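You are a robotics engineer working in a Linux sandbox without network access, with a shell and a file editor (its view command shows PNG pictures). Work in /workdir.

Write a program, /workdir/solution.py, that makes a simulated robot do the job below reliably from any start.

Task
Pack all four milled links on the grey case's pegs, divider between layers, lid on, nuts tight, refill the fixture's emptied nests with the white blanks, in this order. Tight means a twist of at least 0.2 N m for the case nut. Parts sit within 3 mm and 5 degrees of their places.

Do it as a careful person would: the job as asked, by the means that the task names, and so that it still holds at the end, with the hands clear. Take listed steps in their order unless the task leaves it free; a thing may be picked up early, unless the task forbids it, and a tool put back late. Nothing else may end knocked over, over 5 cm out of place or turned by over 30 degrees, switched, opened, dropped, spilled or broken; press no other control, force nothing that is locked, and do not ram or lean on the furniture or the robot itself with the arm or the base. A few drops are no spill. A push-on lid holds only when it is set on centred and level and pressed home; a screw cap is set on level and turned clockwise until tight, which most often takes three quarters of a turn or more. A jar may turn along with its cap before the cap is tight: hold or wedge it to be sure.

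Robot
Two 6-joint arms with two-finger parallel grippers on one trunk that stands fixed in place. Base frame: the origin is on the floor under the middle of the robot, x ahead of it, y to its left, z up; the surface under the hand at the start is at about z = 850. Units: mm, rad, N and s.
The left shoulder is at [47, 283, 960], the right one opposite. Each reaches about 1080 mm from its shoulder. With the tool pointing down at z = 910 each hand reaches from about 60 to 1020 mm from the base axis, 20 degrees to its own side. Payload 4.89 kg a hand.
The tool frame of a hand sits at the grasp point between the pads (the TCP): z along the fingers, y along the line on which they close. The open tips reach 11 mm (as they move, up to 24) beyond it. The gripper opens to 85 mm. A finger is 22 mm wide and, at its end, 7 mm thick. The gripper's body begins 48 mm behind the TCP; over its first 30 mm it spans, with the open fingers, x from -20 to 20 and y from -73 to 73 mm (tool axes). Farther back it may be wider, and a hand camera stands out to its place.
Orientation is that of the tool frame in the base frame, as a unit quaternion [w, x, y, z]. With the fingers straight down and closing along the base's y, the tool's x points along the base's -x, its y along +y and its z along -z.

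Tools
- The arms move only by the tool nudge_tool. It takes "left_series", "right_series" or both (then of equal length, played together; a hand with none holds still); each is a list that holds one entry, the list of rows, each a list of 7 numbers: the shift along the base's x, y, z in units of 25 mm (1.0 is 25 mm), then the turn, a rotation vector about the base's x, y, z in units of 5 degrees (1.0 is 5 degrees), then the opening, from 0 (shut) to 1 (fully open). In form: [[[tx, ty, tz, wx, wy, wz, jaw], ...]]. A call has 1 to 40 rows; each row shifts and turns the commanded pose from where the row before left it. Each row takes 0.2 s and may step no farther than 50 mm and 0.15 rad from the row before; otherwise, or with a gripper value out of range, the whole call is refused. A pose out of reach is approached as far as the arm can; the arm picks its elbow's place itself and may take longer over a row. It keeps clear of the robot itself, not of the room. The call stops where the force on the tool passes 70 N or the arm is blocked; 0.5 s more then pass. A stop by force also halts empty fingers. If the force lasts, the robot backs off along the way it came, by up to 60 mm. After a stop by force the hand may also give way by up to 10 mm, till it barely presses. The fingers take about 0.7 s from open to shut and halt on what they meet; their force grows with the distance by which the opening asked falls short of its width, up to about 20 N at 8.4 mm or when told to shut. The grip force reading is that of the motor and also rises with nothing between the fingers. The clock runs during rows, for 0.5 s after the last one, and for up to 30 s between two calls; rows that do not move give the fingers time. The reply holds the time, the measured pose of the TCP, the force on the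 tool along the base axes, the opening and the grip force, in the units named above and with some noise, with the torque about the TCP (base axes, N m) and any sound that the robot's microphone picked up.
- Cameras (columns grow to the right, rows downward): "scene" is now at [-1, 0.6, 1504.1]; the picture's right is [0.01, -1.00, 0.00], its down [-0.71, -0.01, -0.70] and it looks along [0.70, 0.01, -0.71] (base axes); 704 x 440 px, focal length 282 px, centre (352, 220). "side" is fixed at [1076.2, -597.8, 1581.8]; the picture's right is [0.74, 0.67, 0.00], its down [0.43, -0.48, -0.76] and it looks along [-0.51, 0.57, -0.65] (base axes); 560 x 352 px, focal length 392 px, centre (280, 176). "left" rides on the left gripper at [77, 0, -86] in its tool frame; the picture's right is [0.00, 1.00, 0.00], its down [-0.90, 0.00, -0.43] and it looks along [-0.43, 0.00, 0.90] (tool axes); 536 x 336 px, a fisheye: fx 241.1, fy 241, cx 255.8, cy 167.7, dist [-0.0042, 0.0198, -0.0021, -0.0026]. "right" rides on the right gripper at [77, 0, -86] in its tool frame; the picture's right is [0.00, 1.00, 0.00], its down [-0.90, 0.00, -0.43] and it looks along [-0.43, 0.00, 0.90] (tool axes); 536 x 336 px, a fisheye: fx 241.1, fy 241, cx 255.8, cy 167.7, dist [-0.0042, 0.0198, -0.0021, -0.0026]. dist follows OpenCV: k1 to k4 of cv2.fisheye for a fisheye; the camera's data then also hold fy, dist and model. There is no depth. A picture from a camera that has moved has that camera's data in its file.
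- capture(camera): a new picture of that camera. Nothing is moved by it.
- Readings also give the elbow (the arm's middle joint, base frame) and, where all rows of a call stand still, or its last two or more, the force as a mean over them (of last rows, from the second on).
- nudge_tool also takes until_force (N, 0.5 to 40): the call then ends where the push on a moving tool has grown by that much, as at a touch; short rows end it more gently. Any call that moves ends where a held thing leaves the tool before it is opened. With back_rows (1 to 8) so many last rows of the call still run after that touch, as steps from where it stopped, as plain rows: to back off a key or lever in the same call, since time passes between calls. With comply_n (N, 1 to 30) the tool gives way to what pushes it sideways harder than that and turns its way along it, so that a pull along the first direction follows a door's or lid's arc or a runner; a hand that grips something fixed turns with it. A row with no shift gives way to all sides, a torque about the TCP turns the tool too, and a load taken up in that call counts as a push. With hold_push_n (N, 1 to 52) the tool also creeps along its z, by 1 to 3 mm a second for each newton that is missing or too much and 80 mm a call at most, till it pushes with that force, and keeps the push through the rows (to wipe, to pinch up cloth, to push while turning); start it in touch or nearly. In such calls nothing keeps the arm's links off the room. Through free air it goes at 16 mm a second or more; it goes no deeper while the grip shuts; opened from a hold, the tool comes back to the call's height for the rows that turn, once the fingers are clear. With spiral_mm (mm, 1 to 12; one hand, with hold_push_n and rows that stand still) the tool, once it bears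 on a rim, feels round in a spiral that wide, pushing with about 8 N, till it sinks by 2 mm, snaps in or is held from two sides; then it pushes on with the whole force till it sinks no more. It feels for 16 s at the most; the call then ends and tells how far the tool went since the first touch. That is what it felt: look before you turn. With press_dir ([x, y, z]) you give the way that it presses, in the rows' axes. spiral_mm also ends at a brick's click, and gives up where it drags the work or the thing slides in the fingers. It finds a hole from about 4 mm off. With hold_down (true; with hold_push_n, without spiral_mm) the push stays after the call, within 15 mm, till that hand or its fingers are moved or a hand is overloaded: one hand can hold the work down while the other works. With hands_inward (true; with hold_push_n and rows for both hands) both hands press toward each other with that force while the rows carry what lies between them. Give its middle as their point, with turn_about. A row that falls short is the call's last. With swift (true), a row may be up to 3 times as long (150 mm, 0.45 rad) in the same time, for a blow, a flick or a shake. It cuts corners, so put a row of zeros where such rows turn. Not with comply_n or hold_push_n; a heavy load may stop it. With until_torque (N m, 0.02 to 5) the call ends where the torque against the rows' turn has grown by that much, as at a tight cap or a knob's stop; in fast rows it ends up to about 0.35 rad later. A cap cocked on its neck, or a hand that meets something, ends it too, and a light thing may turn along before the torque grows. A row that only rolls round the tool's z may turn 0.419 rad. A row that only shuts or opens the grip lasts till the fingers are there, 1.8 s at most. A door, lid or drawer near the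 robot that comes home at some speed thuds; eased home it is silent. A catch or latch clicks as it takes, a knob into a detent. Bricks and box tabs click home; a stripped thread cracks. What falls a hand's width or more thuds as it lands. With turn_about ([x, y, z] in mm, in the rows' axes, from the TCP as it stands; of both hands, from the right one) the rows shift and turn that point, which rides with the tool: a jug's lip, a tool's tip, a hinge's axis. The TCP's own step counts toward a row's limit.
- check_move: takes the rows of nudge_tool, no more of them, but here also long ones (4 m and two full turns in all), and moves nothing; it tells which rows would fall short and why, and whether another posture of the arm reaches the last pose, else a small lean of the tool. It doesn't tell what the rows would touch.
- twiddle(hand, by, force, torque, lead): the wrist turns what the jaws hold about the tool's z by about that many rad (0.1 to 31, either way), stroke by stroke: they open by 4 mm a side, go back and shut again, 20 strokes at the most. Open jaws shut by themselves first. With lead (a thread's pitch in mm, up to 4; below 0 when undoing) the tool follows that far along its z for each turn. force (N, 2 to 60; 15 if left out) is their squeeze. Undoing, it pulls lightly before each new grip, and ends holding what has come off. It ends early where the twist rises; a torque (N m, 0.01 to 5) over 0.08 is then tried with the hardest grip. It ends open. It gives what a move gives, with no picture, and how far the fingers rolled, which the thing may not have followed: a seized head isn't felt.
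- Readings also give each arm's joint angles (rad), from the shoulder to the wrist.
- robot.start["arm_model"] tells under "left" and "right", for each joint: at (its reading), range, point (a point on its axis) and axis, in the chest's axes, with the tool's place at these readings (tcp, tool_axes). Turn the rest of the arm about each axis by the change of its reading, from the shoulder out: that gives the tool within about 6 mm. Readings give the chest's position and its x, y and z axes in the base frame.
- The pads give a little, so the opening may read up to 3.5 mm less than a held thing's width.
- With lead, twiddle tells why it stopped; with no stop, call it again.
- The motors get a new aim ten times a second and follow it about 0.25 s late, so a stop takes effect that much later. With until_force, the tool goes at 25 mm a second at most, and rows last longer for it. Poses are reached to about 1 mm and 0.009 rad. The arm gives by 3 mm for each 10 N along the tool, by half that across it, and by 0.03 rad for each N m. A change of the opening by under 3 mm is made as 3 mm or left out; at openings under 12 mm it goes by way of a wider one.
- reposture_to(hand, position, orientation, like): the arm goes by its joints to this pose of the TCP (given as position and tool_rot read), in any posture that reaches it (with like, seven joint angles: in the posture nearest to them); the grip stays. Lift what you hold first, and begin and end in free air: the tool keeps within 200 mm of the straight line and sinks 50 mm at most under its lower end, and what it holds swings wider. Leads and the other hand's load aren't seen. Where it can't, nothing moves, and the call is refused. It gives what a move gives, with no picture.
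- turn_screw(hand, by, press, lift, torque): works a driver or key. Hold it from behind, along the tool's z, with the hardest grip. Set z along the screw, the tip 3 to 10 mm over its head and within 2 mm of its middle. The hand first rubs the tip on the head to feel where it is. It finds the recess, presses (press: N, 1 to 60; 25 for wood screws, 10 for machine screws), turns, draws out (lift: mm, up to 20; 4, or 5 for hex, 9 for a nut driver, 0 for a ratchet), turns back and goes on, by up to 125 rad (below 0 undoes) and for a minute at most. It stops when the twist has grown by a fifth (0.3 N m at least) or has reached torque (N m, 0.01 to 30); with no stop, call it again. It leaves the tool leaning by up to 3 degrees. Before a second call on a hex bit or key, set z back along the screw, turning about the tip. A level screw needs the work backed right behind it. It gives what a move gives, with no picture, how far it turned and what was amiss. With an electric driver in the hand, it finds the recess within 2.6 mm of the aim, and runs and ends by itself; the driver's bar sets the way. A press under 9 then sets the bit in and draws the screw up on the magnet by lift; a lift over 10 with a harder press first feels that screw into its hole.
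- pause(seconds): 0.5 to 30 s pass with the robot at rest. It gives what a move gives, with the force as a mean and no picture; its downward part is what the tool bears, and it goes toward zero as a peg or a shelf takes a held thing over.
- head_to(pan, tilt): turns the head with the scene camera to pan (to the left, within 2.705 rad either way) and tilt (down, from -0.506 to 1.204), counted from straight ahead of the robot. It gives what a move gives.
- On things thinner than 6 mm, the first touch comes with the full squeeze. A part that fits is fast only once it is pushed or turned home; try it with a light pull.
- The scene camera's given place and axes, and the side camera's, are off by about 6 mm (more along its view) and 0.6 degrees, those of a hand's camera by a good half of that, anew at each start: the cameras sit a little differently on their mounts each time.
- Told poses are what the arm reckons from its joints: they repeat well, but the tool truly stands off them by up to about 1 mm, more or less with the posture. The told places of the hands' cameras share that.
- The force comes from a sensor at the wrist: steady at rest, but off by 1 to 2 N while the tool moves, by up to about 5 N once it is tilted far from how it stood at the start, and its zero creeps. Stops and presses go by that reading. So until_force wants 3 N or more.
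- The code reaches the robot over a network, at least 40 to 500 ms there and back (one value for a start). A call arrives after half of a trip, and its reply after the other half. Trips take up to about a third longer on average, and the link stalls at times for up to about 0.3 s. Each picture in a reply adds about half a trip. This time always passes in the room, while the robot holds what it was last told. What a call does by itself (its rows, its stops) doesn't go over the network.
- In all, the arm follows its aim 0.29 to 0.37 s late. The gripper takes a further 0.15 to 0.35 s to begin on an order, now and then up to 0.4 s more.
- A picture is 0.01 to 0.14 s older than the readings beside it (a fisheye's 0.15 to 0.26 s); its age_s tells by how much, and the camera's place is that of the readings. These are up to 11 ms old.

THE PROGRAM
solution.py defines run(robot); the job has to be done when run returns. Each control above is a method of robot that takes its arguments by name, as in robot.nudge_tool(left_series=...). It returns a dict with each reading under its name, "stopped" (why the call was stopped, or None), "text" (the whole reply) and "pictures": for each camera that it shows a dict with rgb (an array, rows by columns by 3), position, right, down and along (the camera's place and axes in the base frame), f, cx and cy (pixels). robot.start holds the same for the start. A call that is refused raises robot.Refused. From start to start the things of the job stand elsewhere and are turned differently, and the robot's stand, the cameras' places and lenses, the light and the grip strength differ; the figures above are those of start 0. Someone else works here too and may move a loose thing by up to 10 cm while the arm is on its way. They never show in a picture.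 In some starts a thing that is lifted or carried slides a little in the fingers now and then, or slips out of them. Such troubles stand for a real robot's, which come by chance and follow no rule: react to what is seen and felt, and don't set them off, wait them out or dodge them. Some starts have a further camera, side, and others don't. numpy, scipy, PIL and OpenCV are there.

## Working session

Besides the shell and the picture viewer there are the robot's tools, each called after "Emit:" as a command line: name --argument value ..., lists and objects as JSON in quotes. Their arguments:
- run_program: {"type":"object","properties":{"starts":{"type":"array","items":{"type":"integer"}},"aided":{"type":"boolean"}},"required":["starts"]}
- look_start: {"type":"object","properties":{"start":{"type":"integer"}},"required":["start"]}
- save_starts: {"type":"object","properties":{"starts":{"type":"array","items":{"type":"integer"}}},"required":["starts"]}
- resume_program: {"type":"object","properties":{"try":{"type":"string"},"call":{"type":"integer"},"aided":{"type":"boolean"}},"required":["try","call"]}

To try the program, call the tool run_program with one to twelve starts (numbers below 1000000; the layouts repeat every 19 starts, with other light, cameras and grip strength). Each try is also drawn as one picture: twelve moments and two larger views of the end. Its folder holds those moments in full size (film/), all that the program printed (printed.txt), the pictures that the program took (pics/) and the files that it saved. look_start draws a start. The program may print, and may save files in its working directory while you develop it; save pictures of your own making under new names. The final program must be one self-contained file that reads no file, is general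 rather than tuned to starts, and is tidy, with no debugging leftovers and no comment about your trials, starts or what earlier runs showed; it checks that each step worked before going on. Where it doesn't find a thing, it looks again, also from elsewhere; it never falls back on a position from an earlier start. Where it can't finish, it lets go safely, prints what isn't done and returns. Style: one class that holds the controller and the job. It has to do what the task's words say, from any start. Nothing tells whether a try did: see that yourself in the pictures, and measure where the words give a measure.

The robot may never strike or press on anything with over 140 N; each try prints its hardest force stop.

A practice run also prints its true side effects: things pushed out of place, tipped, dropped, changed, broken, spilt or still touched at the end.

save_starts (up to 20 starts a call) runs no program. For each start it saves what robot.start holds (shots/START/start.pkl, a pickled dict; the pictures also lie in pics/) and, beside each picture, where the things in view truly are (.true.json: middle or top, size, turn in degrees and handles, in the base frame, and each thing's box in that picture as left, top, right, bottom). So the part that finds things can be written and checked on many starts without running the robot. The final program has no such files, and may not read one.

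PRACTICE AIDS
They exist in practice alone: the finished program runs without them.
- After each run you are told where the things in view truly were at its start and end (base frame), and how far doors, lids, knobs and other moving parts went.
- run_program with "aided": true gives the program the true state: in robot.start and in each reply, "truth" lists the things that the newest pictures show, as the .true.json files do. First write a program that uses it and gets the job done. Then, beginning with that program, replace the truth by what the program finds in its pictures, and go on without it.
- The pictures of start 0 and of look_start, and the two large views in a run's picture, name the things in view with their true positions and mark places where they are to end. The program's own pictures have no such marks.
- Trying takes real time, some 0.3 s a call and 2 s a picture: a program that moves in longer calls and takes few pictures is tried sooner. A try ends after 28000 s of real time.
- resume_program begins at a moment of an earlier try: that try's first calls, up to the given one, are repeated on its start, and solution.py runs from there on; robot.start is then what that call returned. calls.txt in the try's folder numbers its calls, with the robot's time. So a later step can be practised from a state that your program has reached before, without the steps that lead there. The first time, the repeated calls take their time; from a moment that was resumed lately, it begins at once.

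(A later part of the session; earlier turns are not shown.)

Emit:
run_program --starts '[143,144,145,146,147,148,149,150,151,152,153,154]'

```text
start 143: the program ran to its end; ended at 712 s after 354 calls; force stops 0; side effects: none; picture: runs/042_start143/film.png
truly, at the start (base frame, mm): milled link middle [806.0, 101.0, 935.0], turned 0.0 degrees; milled link middle [806.0, 457.0, 935.0], turned 0.0 degrees; milled link middle [638.0, -350.0, 862.0], turned -2.0 degrees; milled link middle [706.0, -350.0, 862.0], turned 3.0 degrees; case divider middle [516.0, 125.0, 860.0], turned 100.0 degrees; case lid middle [478.0, -215.0, 861.0], turned 89.0 degrees; case nut middle [477.0, -56.0, 858.0], turned -28.0 degrees; case nut middle [472.0, 11.0, 858.0], turned 105.0 degrees; white blank middle [500.0, 272.0, 858.0], turned 90.0 degrees; white blank middle [509.0, 361.0, 858.0], turned 71.0 degrees; link case middle [655.0, -25.0, 879.0], turned 0.0 degrees; aluminium blank middle [638.0, -180.0, 862.0], turned 2.0 degrees; aluminium blank middle [706.0, -177.0, 862.0], turned -3.0 degrees; tray for blanks middle [745.0, -180.0, 861.0], turned 0.0 degrees; aluminium blank middle [774.0, -180.0, 862.0], turned 1.0 degrees; spindle guard middle [706.0, 648.0, 1343.0], turned to 0.0 degrees (shut 0.0, open 100.0)
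truly, at the end (base frame, mm): milled link middle [685.0, -25.0, 881.0], turned 0.0 degrees; milled link middle [628.0, -24.0, 881.0], turned 179.0 degrees; milled link middle [628.0, -25.0, 862.0], turned 0.0 degrees; milled link middle [686.0, -25.0, 862.0], turned 0.0 degrees; case divider middle [657.0, -24.0, 880.0], turned 179.0 degrees; case lid middle [658.0, -25.0, 904.0], turned -1.0 degrees; case nut middle [739.0, -25.0, 905.0], turned -127.0 degrees; case nut middle [575.0, -24.0, 905.0], turned -175.0 degrees; white blank middle [806.0, 457.0, 935.0], turned 0.0 degrees; white blank middle [806.0, 101.0, 935.0], turned -180.0 degrees
truly, parts that move: spindle guard turns from 0 (shut) to 100 (open) degrees: 0 at the start, 0 to 0 on the way, 0 at the end; vise screw turns from 0 (shut) to 1080 (open) degrees: 0 at the start, 0 to 0 on the way, 0 at the end; sliding jaw slides from -1 (shut) to 12 (open) mm: 0.1 at the start, 0.1 to 0.1 on the way, 0.1 at the end; near left ball plunger slides from 0 (shut) to 2 (open) mm: -0 at the start, -0 to -0 on the way, -0 at the end
The job is done.

start 144: the program ran to its end; ended at 707 s after 366 calls; force stops 0; side effects: none; picture: runs/042_start144/film.png
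truly, at the start (base frame, mm): milled link middle [806.0, 101.0, 935.0], turned 0.0 degrees; milled link middle [806.0, 457.0, 935.0], turned 0.0 degrees; milled link middle [638.0, -350.0, 862.0], turned -2.0 degrees; milled link middle [706.0, -350.0, 862.0], turned 3.0 degrees; case divider middle [521.0, 119.0, 860.0], turned 94.0 degrees; case lid middle [495.0, -225.0, 861.0], turned 91.0 degrees; case nut middle [478.0, -48.0, 858.0], turned -30.0 degrees; case nut middle [457.0, 20.0, 858.0], turned -3.0 degrees; white blank middle [487.0, 249.0, 858.0], turned 85.0 degrees; white blank middle [465.0, 360.0, 858.0], turned -55.0 degrees; spindle guard middle [706.0, 648.0, 1343.0], turned to 0.0 degrees (shut 0.0, open 100.0)
truly, at the end (base frame, mm): milled link middle [685.0, -25.0, 881.0], turned 0.0 degrees; milled link middle [627.0, -25.0, 881.0], turned 180.0 degrees; milled link middle [626.0, -24.0, 862.0], turned 0.0 degrees; milled link middle [684.0, -25.0, 862.0], turned 0.0 degrees; case divider middle [656.0, -25.0, 880.0], turned 180.0 degrees; case lid middle [655.0, -24.0, 904.0], turned 0.0 degrees; case nut middle [737.0, -24.0, 905.0], turned -133.0 degrees; case nut middle [573.0, -24.0, 905.0], turned 76.0 degrees; white blank middle [806.0, 457.0, 935.0], turned 0.0 degrees; white blank middle [807.0, 101.0, 935.0], turned 0.0 degrees
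truly, parts that move: spindle guard turns from 0 (shut) to 100 (open) degrees: 0 at the start, 0 to 0 on the way, 0 at the end; vise screw turns from 0 (shut) to 1080 (open) degrees: 0 at the start, 0 to 0 on the way, 0 at the end; sliding jaw slides from -1 (shut) to 12 (open) mm: 0.1 at the start, 0.1 to 0.1 on the way, 0.1 at the end; near left ball plunger slides from 0 (shut) to 2 (open) mm: -0 at the start, -0 to -0 on the way, -0 at the end
Setback: the blank slipped out of the fingers.
The job is done.

start 145: the program ran to its end; ended at 736 s after 350 calls; force stops 0; side effects: none; picture: runs/042_start145/film.png
truly, at the start (base frame, mm): milled link middle [856.0, 51.0, 935.0], turned 0.0 degrees; milled link middle [856.0, 407.0, 935.0], turned 0.0 degrees; milled link middle [688.0, -400.0, 862.0], turned -2.0 degrees; milled link middle [756.0, -400.0, 862.0], turned 3.0 degrees; case divider middle [562.0, 87.0, 860.0], turned 88.0 degrees; case lid middle [554.0, -288.0, 861.0], turned 79.0 degrees; case nut middle [534.0, -128.0, 858.0], turned 91.0 degrees; case nut middle [524.0, -68.0, 858.0], turned 29.0 degrees; white blank middle [557.0, 204.0, 858.0], turned -106.0 degrees; white blank middle [575.0, 293.0, 858.0], turned 76.0 degrees; aluminium blank middle [688.0, -230.0, 862.0], turned 2.0 degrees
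truly, at the end (base frame, mm): milled link middle [736.0, -75.0, 881.0], turned 0.0 degrees; milled link middle [678.0, -75.0, 881.0], turned 179.0 degrees; milled link middle [677.0, -74.0, 862.0], turned 0.0 degrees; milled link middle [735.0, -75.0, 862.0], turned -1.0 degrees; case divider middle [707.0, -75.0, 880.0], turned 180.0 degrees; case lid middle [706.0, -75.0, 904.0], turned 0.0 degrees; case nut middle [624.0, -75.0, 905.0], turned 170.0 degrees; case nut middle [788.0, -75.0, 905.0], turned -42.0 degrees; white blank middle [856.0, 51.0, 935.0], turned 0.0 degrees; white blank middle [856.0, 407.0, 935.0], turned 0.0 degrees
truly, parts that move: vise screw turns from 0 (shut) to 1080 (open) degrees: 0 at the start, 0 to 0 on the way, 0 at the end; sliding jaw slides from -1 (shut) to 12 (open) mm: 0.1 at the start, 0.1 to 0.1 on the way, 0.1 at the end; spindle guard turns from 0 (shut) to 100 (open) degrees: 0 at the start, 0 to 0 on the way, 0 at the end; near left ball plunger slides from 0 (shut) to 2 (open) mm: -0 at the start, -0 to -0 on the way, -0 at the end
The job is done.

start 146: the program ran to its end; ended at 801 s after 346 calls; force stops 0; side effects: none; picture: runs/042_start146/film.png
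truly, at the start (base frame, mm): milled link middle [806.0, -49.0, 935.0], turned 0.0 degrees; milled link middle [806.0, 307.0, 935.0], turned 0.0 degrees; milled link middle [638.0, -500.0, 862.0], turned -2.0 degrees; milled link middle [706.0, -500.0, 862.0], turned 3.0 degrees; case divider middle [501.0, -24.0, 860.0], turned 84.0 degrees; case lid middle [479.0, -355.0, 861.0], turned 126.0 degrees; case nut middle [493.0, -190.0, 858.0], turned -23.0 degrees; case nut middle [517.0, -140.0, 858.0], turned -18.0 degrees; white blank middle [492.0, 98.0, 858.0], turned 106.0 degrees; white blank middle [493.0, 221.0, 858.0], turned 99.0 degrees; link case middle [655.0, -175.0, 879.0], turned 0.0 degrees; aluminium blank middle [638.0, -330.0, 862.0], turned 2.0 degrees; aluminium blank middle [706.0, -327.0, 862.0], turned -3.0 degrees
truly, at the end (base frame, mm): milled link middle [685.0, -176.0, 881.0], turned -1.0 degrees; milled link middle [628.0, -175.0, 881.0], turned 179.0 degrees; milled link middle [685.0, -175.0, 862.0], turned -1.0 degrees; milled link middle [628.0, -175.0, 862.0], turned -1.0 degrees; case divider middle [656.0, -175.0, 880.0], turned -1.0 degrees; case lid middle [657.0, -176.0, 904.0], turned -1.0 degrees; case nut middle [739.0, -176.0, 905.0], turned -154.0 degrees; case nut middle [575.0, -174.0, 905.0], turned 61.0 degrees; white blank middle [806.0, 307.0, 935.0], turned 0.0 degrees; white blank middle [806.0, -49.0, 935.0], turned 180.0 degrees; aluminium blank middle [638.0, -330.0, 862.0], turned 2.0 degrees; aluminium blank middle [706.0, -327.0, 862.0], turned -3.0 degrees
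truly, parts that move: vise screw turns from 0 (shut) to 1080 (open) degrees: 0 at the start, 0 to 0 on the way, 0 at the end; sliding jaw slides from -1 (shut) to 12 (open) mm: 0.1 at the start, 0.1 to 0.1 on the way, 0.1 at the end; near left ball plunger slides from 0 (shut) to 2 (open) mm: -0 at the start, -0 to -0 on the way, -0 at the end
The job is done.

start 147: the program ran to its end; ended at 780 s after 349 calls; force stops 0; side effects: none; picture: runs/042_start147/film.png
truly, at the start (base frame, mm): milled link middle [856.0, 101.0, 935.0], turned 0.0 degrees; milled link middle [856.0, 457.0, 935.0], turned 0.0 degrees; milled link middle [688.0, -350.0, 862.0], turned -2.0 degrees; milled link middle [756.0, -350.0, 862.0], turned 3.0 degrees; case divider middle [546.0, 140.0, 860.0], turned 91.0 degrees; case lid middle [527.0, -186.0, 861.0], turned 98.0 degrees; case nut middle [561.0, -25.0, 858.0], turned -3.0 degrees; case nut middle [492.0, 24.0, 858.0], turned -116.0 degrees; white blank middle [511.0, 253.0, 858.0], turned 85.0 degrees; white blank middle [491.0, 323.0, 858.0], turned 78.0 degrees; spindle guard middle [756.0, 648.0, 1343.0], turned to 0.0 degrees (shut 0.0, open 100.0); four-nest fixture middle [866.0, 285.0, 922.0], turned 0.0 degrees
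truly, at the end (base frame, mm): milled link middle [736.0, -25.0, 881.0], turned 0.0 degrees; milled link middle [679.0, -26.0, 881.0], turned -180.0 degrees; milled link middle [678.0, -25.0, 862.0], turned 1.0 degrees; milled link middle [736.0, -24.0, 862.0], turned 1.0 degrees; case divider middle [707.0, -25.0, 880.0], turned -179.0 degrees; case lid middle [707.0, -25.0, 904.0], turned 1.0 degrees; case nut middle [625.0, -25.0, 905.0], turned 33.0 degrees; case nut middle [789.0, -24.0, 905.0], turned -36.0 degrees; white blank middle [856.0, 101.0, 935.0], turned -180.0 degrees; white blank middle [856.0, 457.0, 935.0], turned 0.0 degrees
truly, parts that move: spindle guard turns from 0 (shut) to 100 (open) degrees: 0 at the start, 0 to 0 on the way, 0 at the end; vise screw turns from 0 (shut) to 1080 (open) degrees: 0 at the start, 0 to 0 on the way, 0 at the end; sliding jaw slides from -1 (shut) to 12 (open) mm: 0.1 at the start, 0.1 to 0.1 on the way, 0.1 at the end; near left ball plunger slides from 0 (shut) to 2 (open) mm: -0 at the start, -0 to 0.3 on the way, 0.1 at the end
The job is done.

start 148: the program ran to its end; ended at 671 s after 337 calls; force stops 0; side effects: none; picture: runs/042_start148/film.png
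truly, at the start (base frame, mm): milled link middle [856.0, -49.0, 935.0], turned 0.0 degrees; milled link middle [856.0, 307.0, 935.0], turned 0.0 degrees; milled link middle [688.0, -500.0, 862.0], turned -2.0 degrees; milled link middle [756.0, -500.0, 862.0], turned 3.0 degrees; case divider middle [553.0, -12.0, 860.0], turned 92.0 degrees; case lid middle [437.0, -263.0, 861.0], turned 94.0 degrees; case nut middle [550.0, -198.0, 858.0], turned -6.0 degrees; case nut middle [512.0, -130.0, 858.0], turned -3.0 degrees; white blank middle [560.0, 101.0, 858.0], turned 82.0 degrees; white blank middle [554.0, 214.0, 858.0], turned 161.0 degrees; aluminium blank middle [688.0, -330.0, 862.0], turned 2.0 degrees; link case middle [705.0, -175.0, 879.0], turned 0.0 degrees; aluminium blank middle [756.0, -327.0, 862.0], turned -3.0 degrees; spindle guard middle [756.0, 498.0, 1343.0], turned to 0.0 degrees (shut 0.0, open 100.0); four-nest fixture middle [866.0, 135.0, 922.0], turned 0.0 degrees; tray for blanks middle [795.0, -330.0, 861.0], turned 0.0 degrees
truly, at the end (base frame, mm): milled link middle [736.0, -175.0, 881.0], turned -1.0 degrees; milled link middle [678.0, -175.0, 881.0], turned 180.0 degrees; milled link middle [735.0, -175.0, 862.0], turned 0.0 degrees; milled link middle [677.0, -175.0, 862.0], turned 0.0 degrees; case divider middle [707.0, -175.0, 880.0], turned 0.0 degrees; case lid middle [707.0, -175.0, 904.0], turned 0.0 degrees; case nut middle [624.0, -175.0, 905.0], turned 71.0 degrees; case nut middle [788.0, -175.0, 905.0], turned -104.0 degrees; white blank middle [855.0, 307.0, 935.0], turned 0.0 degrees; white blank middle [856.0, -49.0, 935.0], turned -180.0 degrees; aluminium blank middle [688.0, -330.0, 862.0], turned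 2.0 degrees
truly, parts that move: spindle guard turns from 0 (shut) to 100 (open) degrees: 0 at the start, 0 to 0 on the way, 0 at the end; vise screw turns from 0 (shut) to 1080 (open) degrees: 0 at the start, 0 to 0 on the way, 0 at the end; sliding jaw slides from -1 (shut) to 12 (open) mm: 0.1 at the start, 0.1 to 0.1 on the way, 0.1 at the end; near left ball plunger slides from 0 (shut) to 2 (open) mm: -0 at the start, -0 to -0 on the way, -0 at the end
The job is done.

start 149: the program ran to its end; ended at 727 s after 354 calls; force stops 0; side effects: none; picture: runs/042_start149/film.png
truly, at the start (base frame, mm): milled link middle [806.0, 101.0, 935.0], turned 0.0 degrees; milled link middle [806.0, 457.0, 935.0], turned 0.0 degrees; milled link middle [638.0, -350.0, 862.0], turned -2.0 degrees; milled link middle [706.0, -350.0, 862.0], turned 3.0 degrees; case divider middle [484.0, 121.0, 860.0], turned 92.0 degrees; case lid middle [476.0, -221.0, 861.0], turned 74.0 degrees; case nut middle [509.0, -68.0, 858.0], turned 9.0 degrees; case nut middle [512.0, 10.0, 858.0], turned 2.0 degrees; white blank middle [458.0, 251.0, 858.0], turned 79.0 degrees; white blank middle [515.0, 346.0, 858.0], turned 90.0 degrees; aluminium blank middle [638.0, -180.0, 862.0], turned 2.0 degrees; link case middle [655.0, -25.0, 879.0], turned 0.0 degrees; spindle guard middle [706.0, 648.0, 1343.0], turned to 0.0 degrees (shut 0.0, open 100.0); aluminium blank middle [706.0, -177.0, 862.0], turned -3.0 degrees; four-nest fixture middle [816.0, 285.0, 922.0], turned 0.0 degrees; tray for blanks middle [745.0, -180.0, 861.0], turned 0.0 degrees
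truly, at the end (base frame, mm): milled link middle [686.0, -25.0, 881.0], turned 0.0 degrees; milled link middle [629.0, -25.0, 881.0], turned 180.0 degrees; milled link middle [628.0, -24.0, 862.0], turned -1.0 degrees; milled link middle [686.0, -24.0, 862.0], turned -1.0 degrees; case divider middle [657.0, -25.0, 880.0], turned 180.0 degrees; case lid middle [658.0, -24.0, 904.0], turned -1.0 degrees; case nut middle [739.0, -25.0, 905.0], turned -90.0 degrees; case nut middle [575.0, -23.0, 905.0], turned 80.0 degrees; white blank middle [806.0, 101.0, 935.0], turned -180.0 degrees; white blank middle [806.0, 457.0, 935.0], turned 0.0 degrees
truly, parts that move: spindle guard turns from 0 (shut) to 100 (open) degrees: 0 at the start, 0 to 0 on the way, 0 at the end; vise screw turns from 0 (shut) to 1080 (open) degrees: 0 at the start, 0 to 0 on the way, 0 at the end; sliding jaw slides from -1 (shut) to 12 (open) mm: 0.1 at the start, 0.1 to 0.1 on the way, 0.1 at the end; near left ball plunger slides from 0 (shut) to 2 (open) mm: -0 at the start, -0 to -0 on the way, -0 at the end
The job is done.

start 150: the program ran to its end; ended at 780 s after 374 calls; force stops 0; side effects: none; picture: runs/042_start150/film.png
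truly, at the start (base frame, mm): milled link middle [856.0, 1.0, 935.0], turned 0.0 degrees; milled link middle [856.0, 357.0, 935.0], turned 0.0 degrees; milled link middle [688.0, -450.0, 862.0], turned -2.0 degrees; milled link middle [756.0, -450.0, 862.0], turned 3.0 degrees; case divider middle [564.0, 39.0, 860.0], turned 103.0 degrees; case lid middle [533.0, -311.0, 861.0], turned 100.0 degrees; case nut middle [486.0, -127.0, 858.0], turned 11.0 degrees; case nut middle [518.0, -76.0, 858.0], turned 36.0 degrees; white blank middle [513.0, 153.0, 858.0], turned -97.0 degrees; white blank middle [572.0, 247.0, 858.0], turned 85.0 degrees; aluminium blank middle [688.0, -280.0, 862.0], turned 2.0 degrees; link case middle [705.0, -125.0, 879.0], turned 0.0 degrees; aluminium blank middle [756.0, -277.0, 862.0], turned -3.0 degrees; four-nest fixture middle [866.0, 185.0, 922.0], turned 0.0 degrees; spindle guard middle [756.0, 548.0, 1343.0], turned to 0.0 degrees (shut 0.0, open 100.0)
truly, at the end (base frame, mm): milled link middle [736.0, -125.0, 881.0], turned -1.0 degrees; milled link middle [679.0, -124.0, 881.0], turned 179.0 degrees; milled link middle [736.0, -126.0, 862.0], turned -1.0 degrees; milled link middle [679.0, -124.0, 862.0], turned -1.0 degrees; case divider middle [707.0, -124.0, 880.0], turned -1.0 degrees; case lid middle [708.0, -124.0, 904.0], turned -1.0 degrees; case nut middle [789.0, -126.0, 905.0], turned -90.0 degrees; case nut middle [625.0, -123.0, 905.0], turned 116.0 degrees; white blank middle [856.0, 1.0, 935.0], turned 0.0 degrees; white blank middle [855.0, 357.0, 935.0], turned 0.0 degrees; aluminium blank middle [688.0, -280.0, 862.0], turned 2.0 degrees
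truly, parts that move: spindle guard turns from 0 (shut) to 100 (open) degrees: 0 at the start, 0 to 0 on the way, 0 at the end; vise screw turns from 0 (shut) to 1080 (open) degrees: 0 at the start, 0 to 0 on the way, 0 at the end; sliding jaw slides from -1 (shut) to 12 (open) mm: 0.1 at the start, 0.1 to 0.1 on the way, 0.1 at the end; near left ball plunger slides from 0 (shut) to 2 (open) mm: -0 at the start, -0 to -0 on the way, -0 at the end
The job is done.

start 151: the program ran to its end; ended at 644 s after 334 calls; force stops 0; side effects: none; picture: runs/042_start151/film.png
truly, at the start (base frame, mm): milled link middle [906.0, 1.0, 935.0], turned 0.0 degrees; milled link middle [906.0, 357.0, 935.0], turned 0.0 degrees; milled link middle [738.0, -450.0, 862.0], turned -2.0 degrees; milled link middle [806.0, -450.0, 862.0], turned 3.0 degrees; case divider middle [617.0, 23.0, 860.0], turned 91.0 degrees; case lid middle [578.0, -320.0, 861.0], turned 93.0 degrees; case nut middle [538.0, -95.0, 858.0], turned -24.0 degrees; case nut middle [597.0, -79.0, 858.0], turned 12.0 degrees; white blank middle [594.0, 137.0, 858.0], turned 91.0 degrees; white blank middle [614.0, 260.0, 858.0], turned 71.0 degrees; link case middle [755.0, -125.0, 879.0], turned 0.0 degrees; aluminium blank middle [738.0, -280.0, 862.0], turned 2.0 degrees; aluminium blank middle [806.0, -277.0, 862.0], turned -3.0 degrees
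truly, at the end (base frame, mm): milled link middle [784.0, -127.0, 881.0], turned -1.0 degrees; milled link middle [726.0, -126.0, 881.0], turned 180.0 degrees; milled link middle [784.0, -127.0, 862.0], turned -1.0 degrees; milled link middle [726.0, -126.0, 862.0], turned -1.0 degrees; case divider middle [755.0, -127.0, 880.0], turned 0.0 degrees; case lid middle [755.0, -126.0, 904.0], turned -1.0 degrees; case nut middle [673.0, -125.0, 905.0], turned 55.0 degrees; case nut middle [837.0, -127.0, 905.0], turned -91.0 degrees; white blank middle [906.0, 357.0, 935.0], turned 0.0 degrees; white blank middle [907.0, 1.0, 935.0], turned 180.0 degrees
truly, parts that move: sliding jaw slides from -1 (shut) to 12 (open) mm: 0.1 at the start, 0.1 to 0.1 on the way, 0.1 at the end; spindle guard turns from 0 (shut) to 100 (open) degrees: 0 at the start, 0 to 0 on the way, 0 at the end; near left ball plunger slides from 0 (shut) to 2 (open) mm: -0 at the start, -0 to -0 on the way, -0 at the end
The job is done.

start 152: the program ran to its end; ended at 749 s after 357 calls; force stops 0; side effects: none; picture: runs/042_start152/film.png
truly, at the start (base frame, mm): milled link middle [806.0, 101.0, 935.0], turned 0.0 degrees; milled link middle [806.0, 457.0, 935.0], turned 0.0 degrees; milled link middle [638.0, -350.0, 862.0], turned -2.0 degrees; milled link middle [706.0, -350.0, 862.0], turned 3.0 degrees; case divider middle [504.0, 128.0, 860.0], turned 97.0 degrees; case lid middle [446.0, -186.0, 861.0], turned -90.0 degrees; case nut middle [454.0, -60.0, 858.0], turned -12.0 degrees; case nut middle [521.0, 12.0, 858.0], turned -14.0 degrees; white blank middle [523.0, 254.0, 858.0], turned -67.0 degrees; white blank middle [458.0,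 345.0, 858.0], turned 66.0 degrees; aluminium blank middle [638.0, -180.0, 862.0], turned 2.0 degrees; aluminium blank middle [706.0, -177.0, 862.0], turned -3.0 degrees; four-nest fixture middle [816.0, 285.0, 922.0], turned 0.0 degrees; link case middle [655.0, -25.0, 879.0], turned 0.0 degrees; tray for blanks middle [745.0, -180.0, 861.0], turned 0.0 degrees; aluminium blank middle [774.0, -180.0, 862.0], turned 1.0 degrees
truly, at the end (base frame, mm): milled link middle [686.0, -25.0, 881.0], turned -1.0 degrees; milled link middle [628.0, -25.0, 881.0], turned 179.0 degrees; milled link middle [685.0, -25.0, 862.0], turned -1.0 degrees; case divider middle [657.0, -25.0, 880.0], turned 179.0 degrees; case lid middle [657.0, -25.0, 904.0], turned 179.0 degrees; case nut middle [574.0, -24.0, 905.0], turned 66.0 degrees; case nut middle [738.0, -26.0, 905.0], turned -117.0 degrees; white blank middle [806.0, 457.0, 935.0], turned -180.0 degrees; white blank middle [806.0, 101.0, 935.0], turned -180.0 degrees
truly, parts that move: sliding jaw slides from -1 (shut) to 12 (open) mm: 0.1 at the start, 0.1 to 0.1 on the way, 0.1 at the end; spindle guard turns from 0 (shut) to 100 (open) degrees: 0 at the start, 0 to 0 on the way, 0 at the end; near left ball plunger slides from 0 (shut) to 2 (open) mm: -0 at the start, -0 to -0 on the way, -0 at the end
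The job is done.

start 153: the program ran to its end; ended at 697 s after 329 calls; force stops 0; side effects: none; picture: runs/042_start153/film.png
truly, at the start (base frame, mm): milled link middle [856.0, 51.0, 935.0], turned 0.0 degrees; milled link middle [856.0, 407.0, 935.0], turned 0.0 degrees; milled link middle [688.0, -400.0, 862.0], turned -2.0 degrees; milled link middle [756.0, -400.0, 862.0], turned 3.0 degrees; case divider middle [545.0, 80.0, 860.0], turned 94.0 degrees; case lid middle [560.0, -295.0, 861.0], turned 89.0 degrees; case nut middle [554.0, -113.0, 858.0], turned -37.0 degrees; case nut middle [519.0, -40.0, 858.0], turned 146.0 degrees; white blank middle [555.0, 188.0, 858.0], turned 95.0 degrees; white blank middle [574.0, 301.0, 858.0], turned 63.0 degrees
truly, at the end (base frame, mm): milled link middle [735.0, -76.0, 881.0], turned -1.0 degrees; milled link middle [677.0, -75.0, 881.0], turned 179.0 degrees; milled link middle [677.0, -74.0, 862.0], turned -1.0 degrees; milled link middle [734.0, -74.0, 862.0], turned -1.0 degrees; case divider middle [706.0, -75.0, 880.0], turned 179.0 degrees; case lid middle [706.0, -74.0, 904.0], turned -1.0 degrees; case nut middle [623.0, -73.0, 905.0], turned 41.0 degrees; case nut middle [787.0, -75.0, 905.0], turned 35.0 degrees; white blank middle [856.0, 407.0, 935.0], turned 0.0 degrees; white blank middle [856.0, 51.0, 935.0], turned -180.0 degrees
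truly, parts that move: vise screw turns from 0 (shut) to 1080 (open) degrees: 0 at the start, 0 to 0 on the way, 0 at the end; sliding jaw slides from -1 (shut) to 12 (open) mm: 0.1 at the start, 0.1 to 0.1 on the way, 0.1 at the end; spindle guard turns from 0 (shut) to 100 (open) degrees: 0 at the start, 0 to 0 on the way, 0 at the end; near left ball plunger slides from 0 (shut) to 2 (open) mm: -0 at the start, -0 to -0 on the way, -0 at the end
The job is done.

start 154: the program ran to its end; ended at 789 s after 427 calls; force stops 0; side effects: none; picture: runs/042_start154/film.png
truly, at the start (base frame, mm): milled link middle [806.0, 101.0, 935.0], turned 0.0 degrees; milled link middle [806.0, 457.0, 935.0], turned 0.0 degrees; milled link middle [638.0, -350.0, 862.0], turned -2.0 degrees; milled link middle [706.0, -350.0, 862.0], turned 3.0 degrees; case divider middle [484.0, 129.0, 860.0], turned 105.0 degrees; case lid middle [506.0, -249.0, 861.0], turned 85.0 degrees; case nut middle [519.0, -84.0, 858.0], turned -20.0 degrees; case nut middle [492.0, 2.0, 858.0], turned 28.0 degrees; white blank middle [493.0, 259.0, 858.0], turned 103.0 degrees; white blank middle [467.0, 324.0, 858.0], turned 96.0 degrees; aluminium blank middle [638.0, -180.0, 862.0], turned 2.0 degrees; spindle guard middle [706.0, 648.0, 1343.0], turned to 0.0 degrees (shut 0.0, open 100.0); aluminium blank middle [706.0, -177.0, 862.0], turned -3.0 degrees; link case middle [655.0, -25.0, 879.0], turned 0.0 degrees; tray for blanks middle [745.0, -180.0, 861.0], turned 0.0 degrees; aluminium blank middle [774.0, -180.0, 862.0], turned 1.0 degrees
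truly, at the end (base frame, mm): milled link middle [686.0, -26.0, 881.0], turned -1.0 degrees; milled link middle [628.0, -25.0, 881.0], turned -180.0 degrees; milled link middle [627.0, -26.0, 862.0], turned 0.0 degrees; milled link middle [686.0, -26.0, 862.0], turned 0.0 degrees; case divider middle [657.0, -26.0, 880.0], turned 180.0 degrees; case lid middle [657.0, -26.0, 904.0], turned 0.0 degrees; case nut middle [738.0, -26.0, 905.0], turned -122.0 degrees; case nut middle [574.0, -26.0, 905.0], turned 107.0 degrees; white blank middle [806.0, 457.0, 935.0], turned 0.0 degrees; white blank middle [807.0, 101.0, 936.0], turned 180.0 degrees
truly, parts that move: spindle guard turns from 0 (shut) to 100 (open) degrees: 0 at the start, 0 to 0 on the way, 0 at the end; vise screw turns from 0 (shut) to 1080 (open) degrees: 0 at the start, 0 to 0 on the way, 0 at the end; sliding jaw slides from -1 (shut) to 12 (open) mm: 0.1 at the start, 0.1 to 0.1 on the way, 0.1 at the end; near left ball plunger slides from 0 (shut) to 2 (open) mm: -0 at the start, -0 to -0 on the way, -0 at the end
Setback: the blank slipped out of the fingers.
Setback: the blank slipped out of the fingers.
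Setback: the blank slipped out of the fingers.
The job is done.
```

```bash
cd /workdir; ls runs/042_start152 runs/042_start152/film; ls runs/042_start152/pics | grep png | tr '\n' ' '
```

```text
runs/042_start152:
calls.txt
film
film.png
pics
printed.txt
solution.py

runs/042_start152/film:
00_0s.png
01_38s.png
02_61s.png
03_104s.png
04_133s.png
05_194s.png
06_241s.png
07_331s.png
08_411s.png
09_570s.png
10_672s.png
11_749s.png
000_left.png 000_right.png 000_scene.png 000_side.png 003_right.png 007_left.png 011_right.png 014_right.png 017_right.png 021_right.png 025_right.png 028_right.png 033_left.png 037_left.png 040_left.png 044_left.png 048_left.png 051_left.png 056_right.png 060_left.png 063_left.png 066_left.png 068_left.png 072_right.png 075_right.png 084_right.png 093_right.png 097_right.png 099_right.png 108_right.png 127_right.png 131_left.png 133_left.png 141_left.png 151_left.png 155_left.png 163_left.png 172_left.png 175_left.png 183_left.png 192_left.png 196_right.png 198_right.png 206_right.png 215_right.png 218_right.png 220_right.png 227_right.png 237_right.png 240_right.png 283_right.png 288_left.png 290_left.png 298_left.png 311_left.png 313_left.png 356_left.png 358_left.png 360_left.png 364_left.png 366_left.png 373_left.png 383_left.png 386_left.png 388_left.png 390_left.png 397_left.png 406_left.png 
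```

View /workdir/runs/042_start152/film.png

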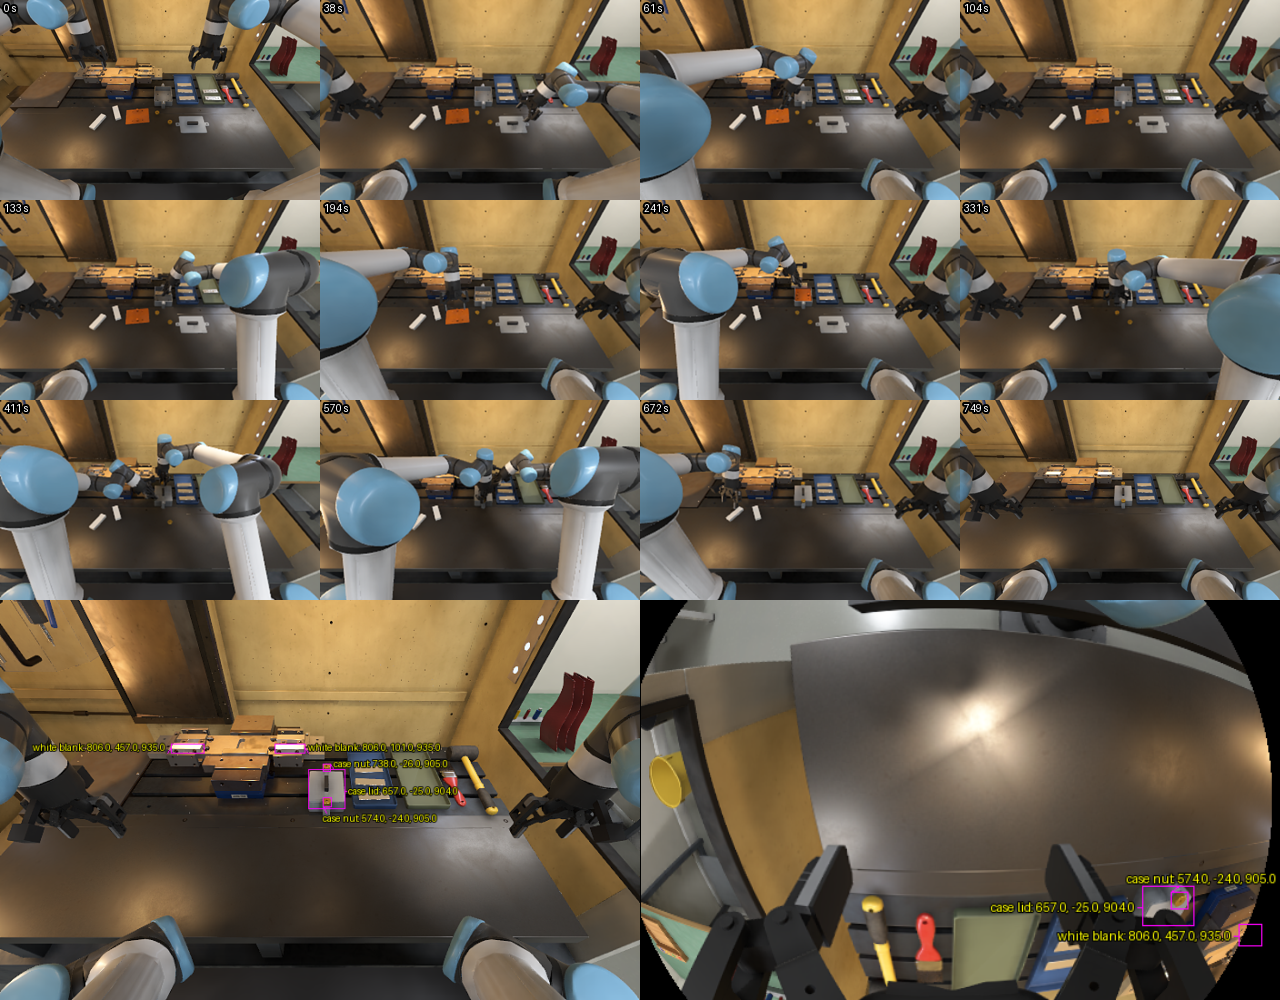

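```bash
cd /workdir; python3 - <<'EOF'
from PIL import Image
d='runs/042_start152/pics/'
names=['108_right','127_right','141_left','192_left']
im=Image.new('RGB',(1072*1,672))
for i,n in enumerate(names):
    im.paste(Image.open(d+n+'.png').convert('RGB'),((i%2)*536,(i//2)*336))
im=im.resize((1608,1008),Image.LANCZOS)
im.save('v/m152.png')
EOF
sed -n 105,130p runs/042_start152/calls.txt | cut -c1-150
```

```text
105 194.1 s capture
106 197.3 s nudge_tool
107 197.4 s capture
108 199.9 s nudge_tool
109 202.1 s nudge_tool
110 203.6 s nudge_tool
111 205.4 s nudge_tool
112 206.5 s nudge_tool
113 210.5 s nudge_tool
114 210.7 s capture
115 212.0 s nudge_tool
116 214.1 s nudge_tool
117 215.3 s nudge_tool
118 216.6 s nudge_tool
119 219.1 s nudge_tool
120 220.5 s nudge_tool
121 222.1 s nudge_tool
122 224.2 s nudge_tool
123 224.3 s capture
124 225.4 s nudge_tool
125 228.1 s nudge_tool
126 228.2 s capture
127 230.4 s nudge_tool
128 233.2 s nudge_tool
129 234.7 s nudge_tool
130 236.5 s nudge_tool
```

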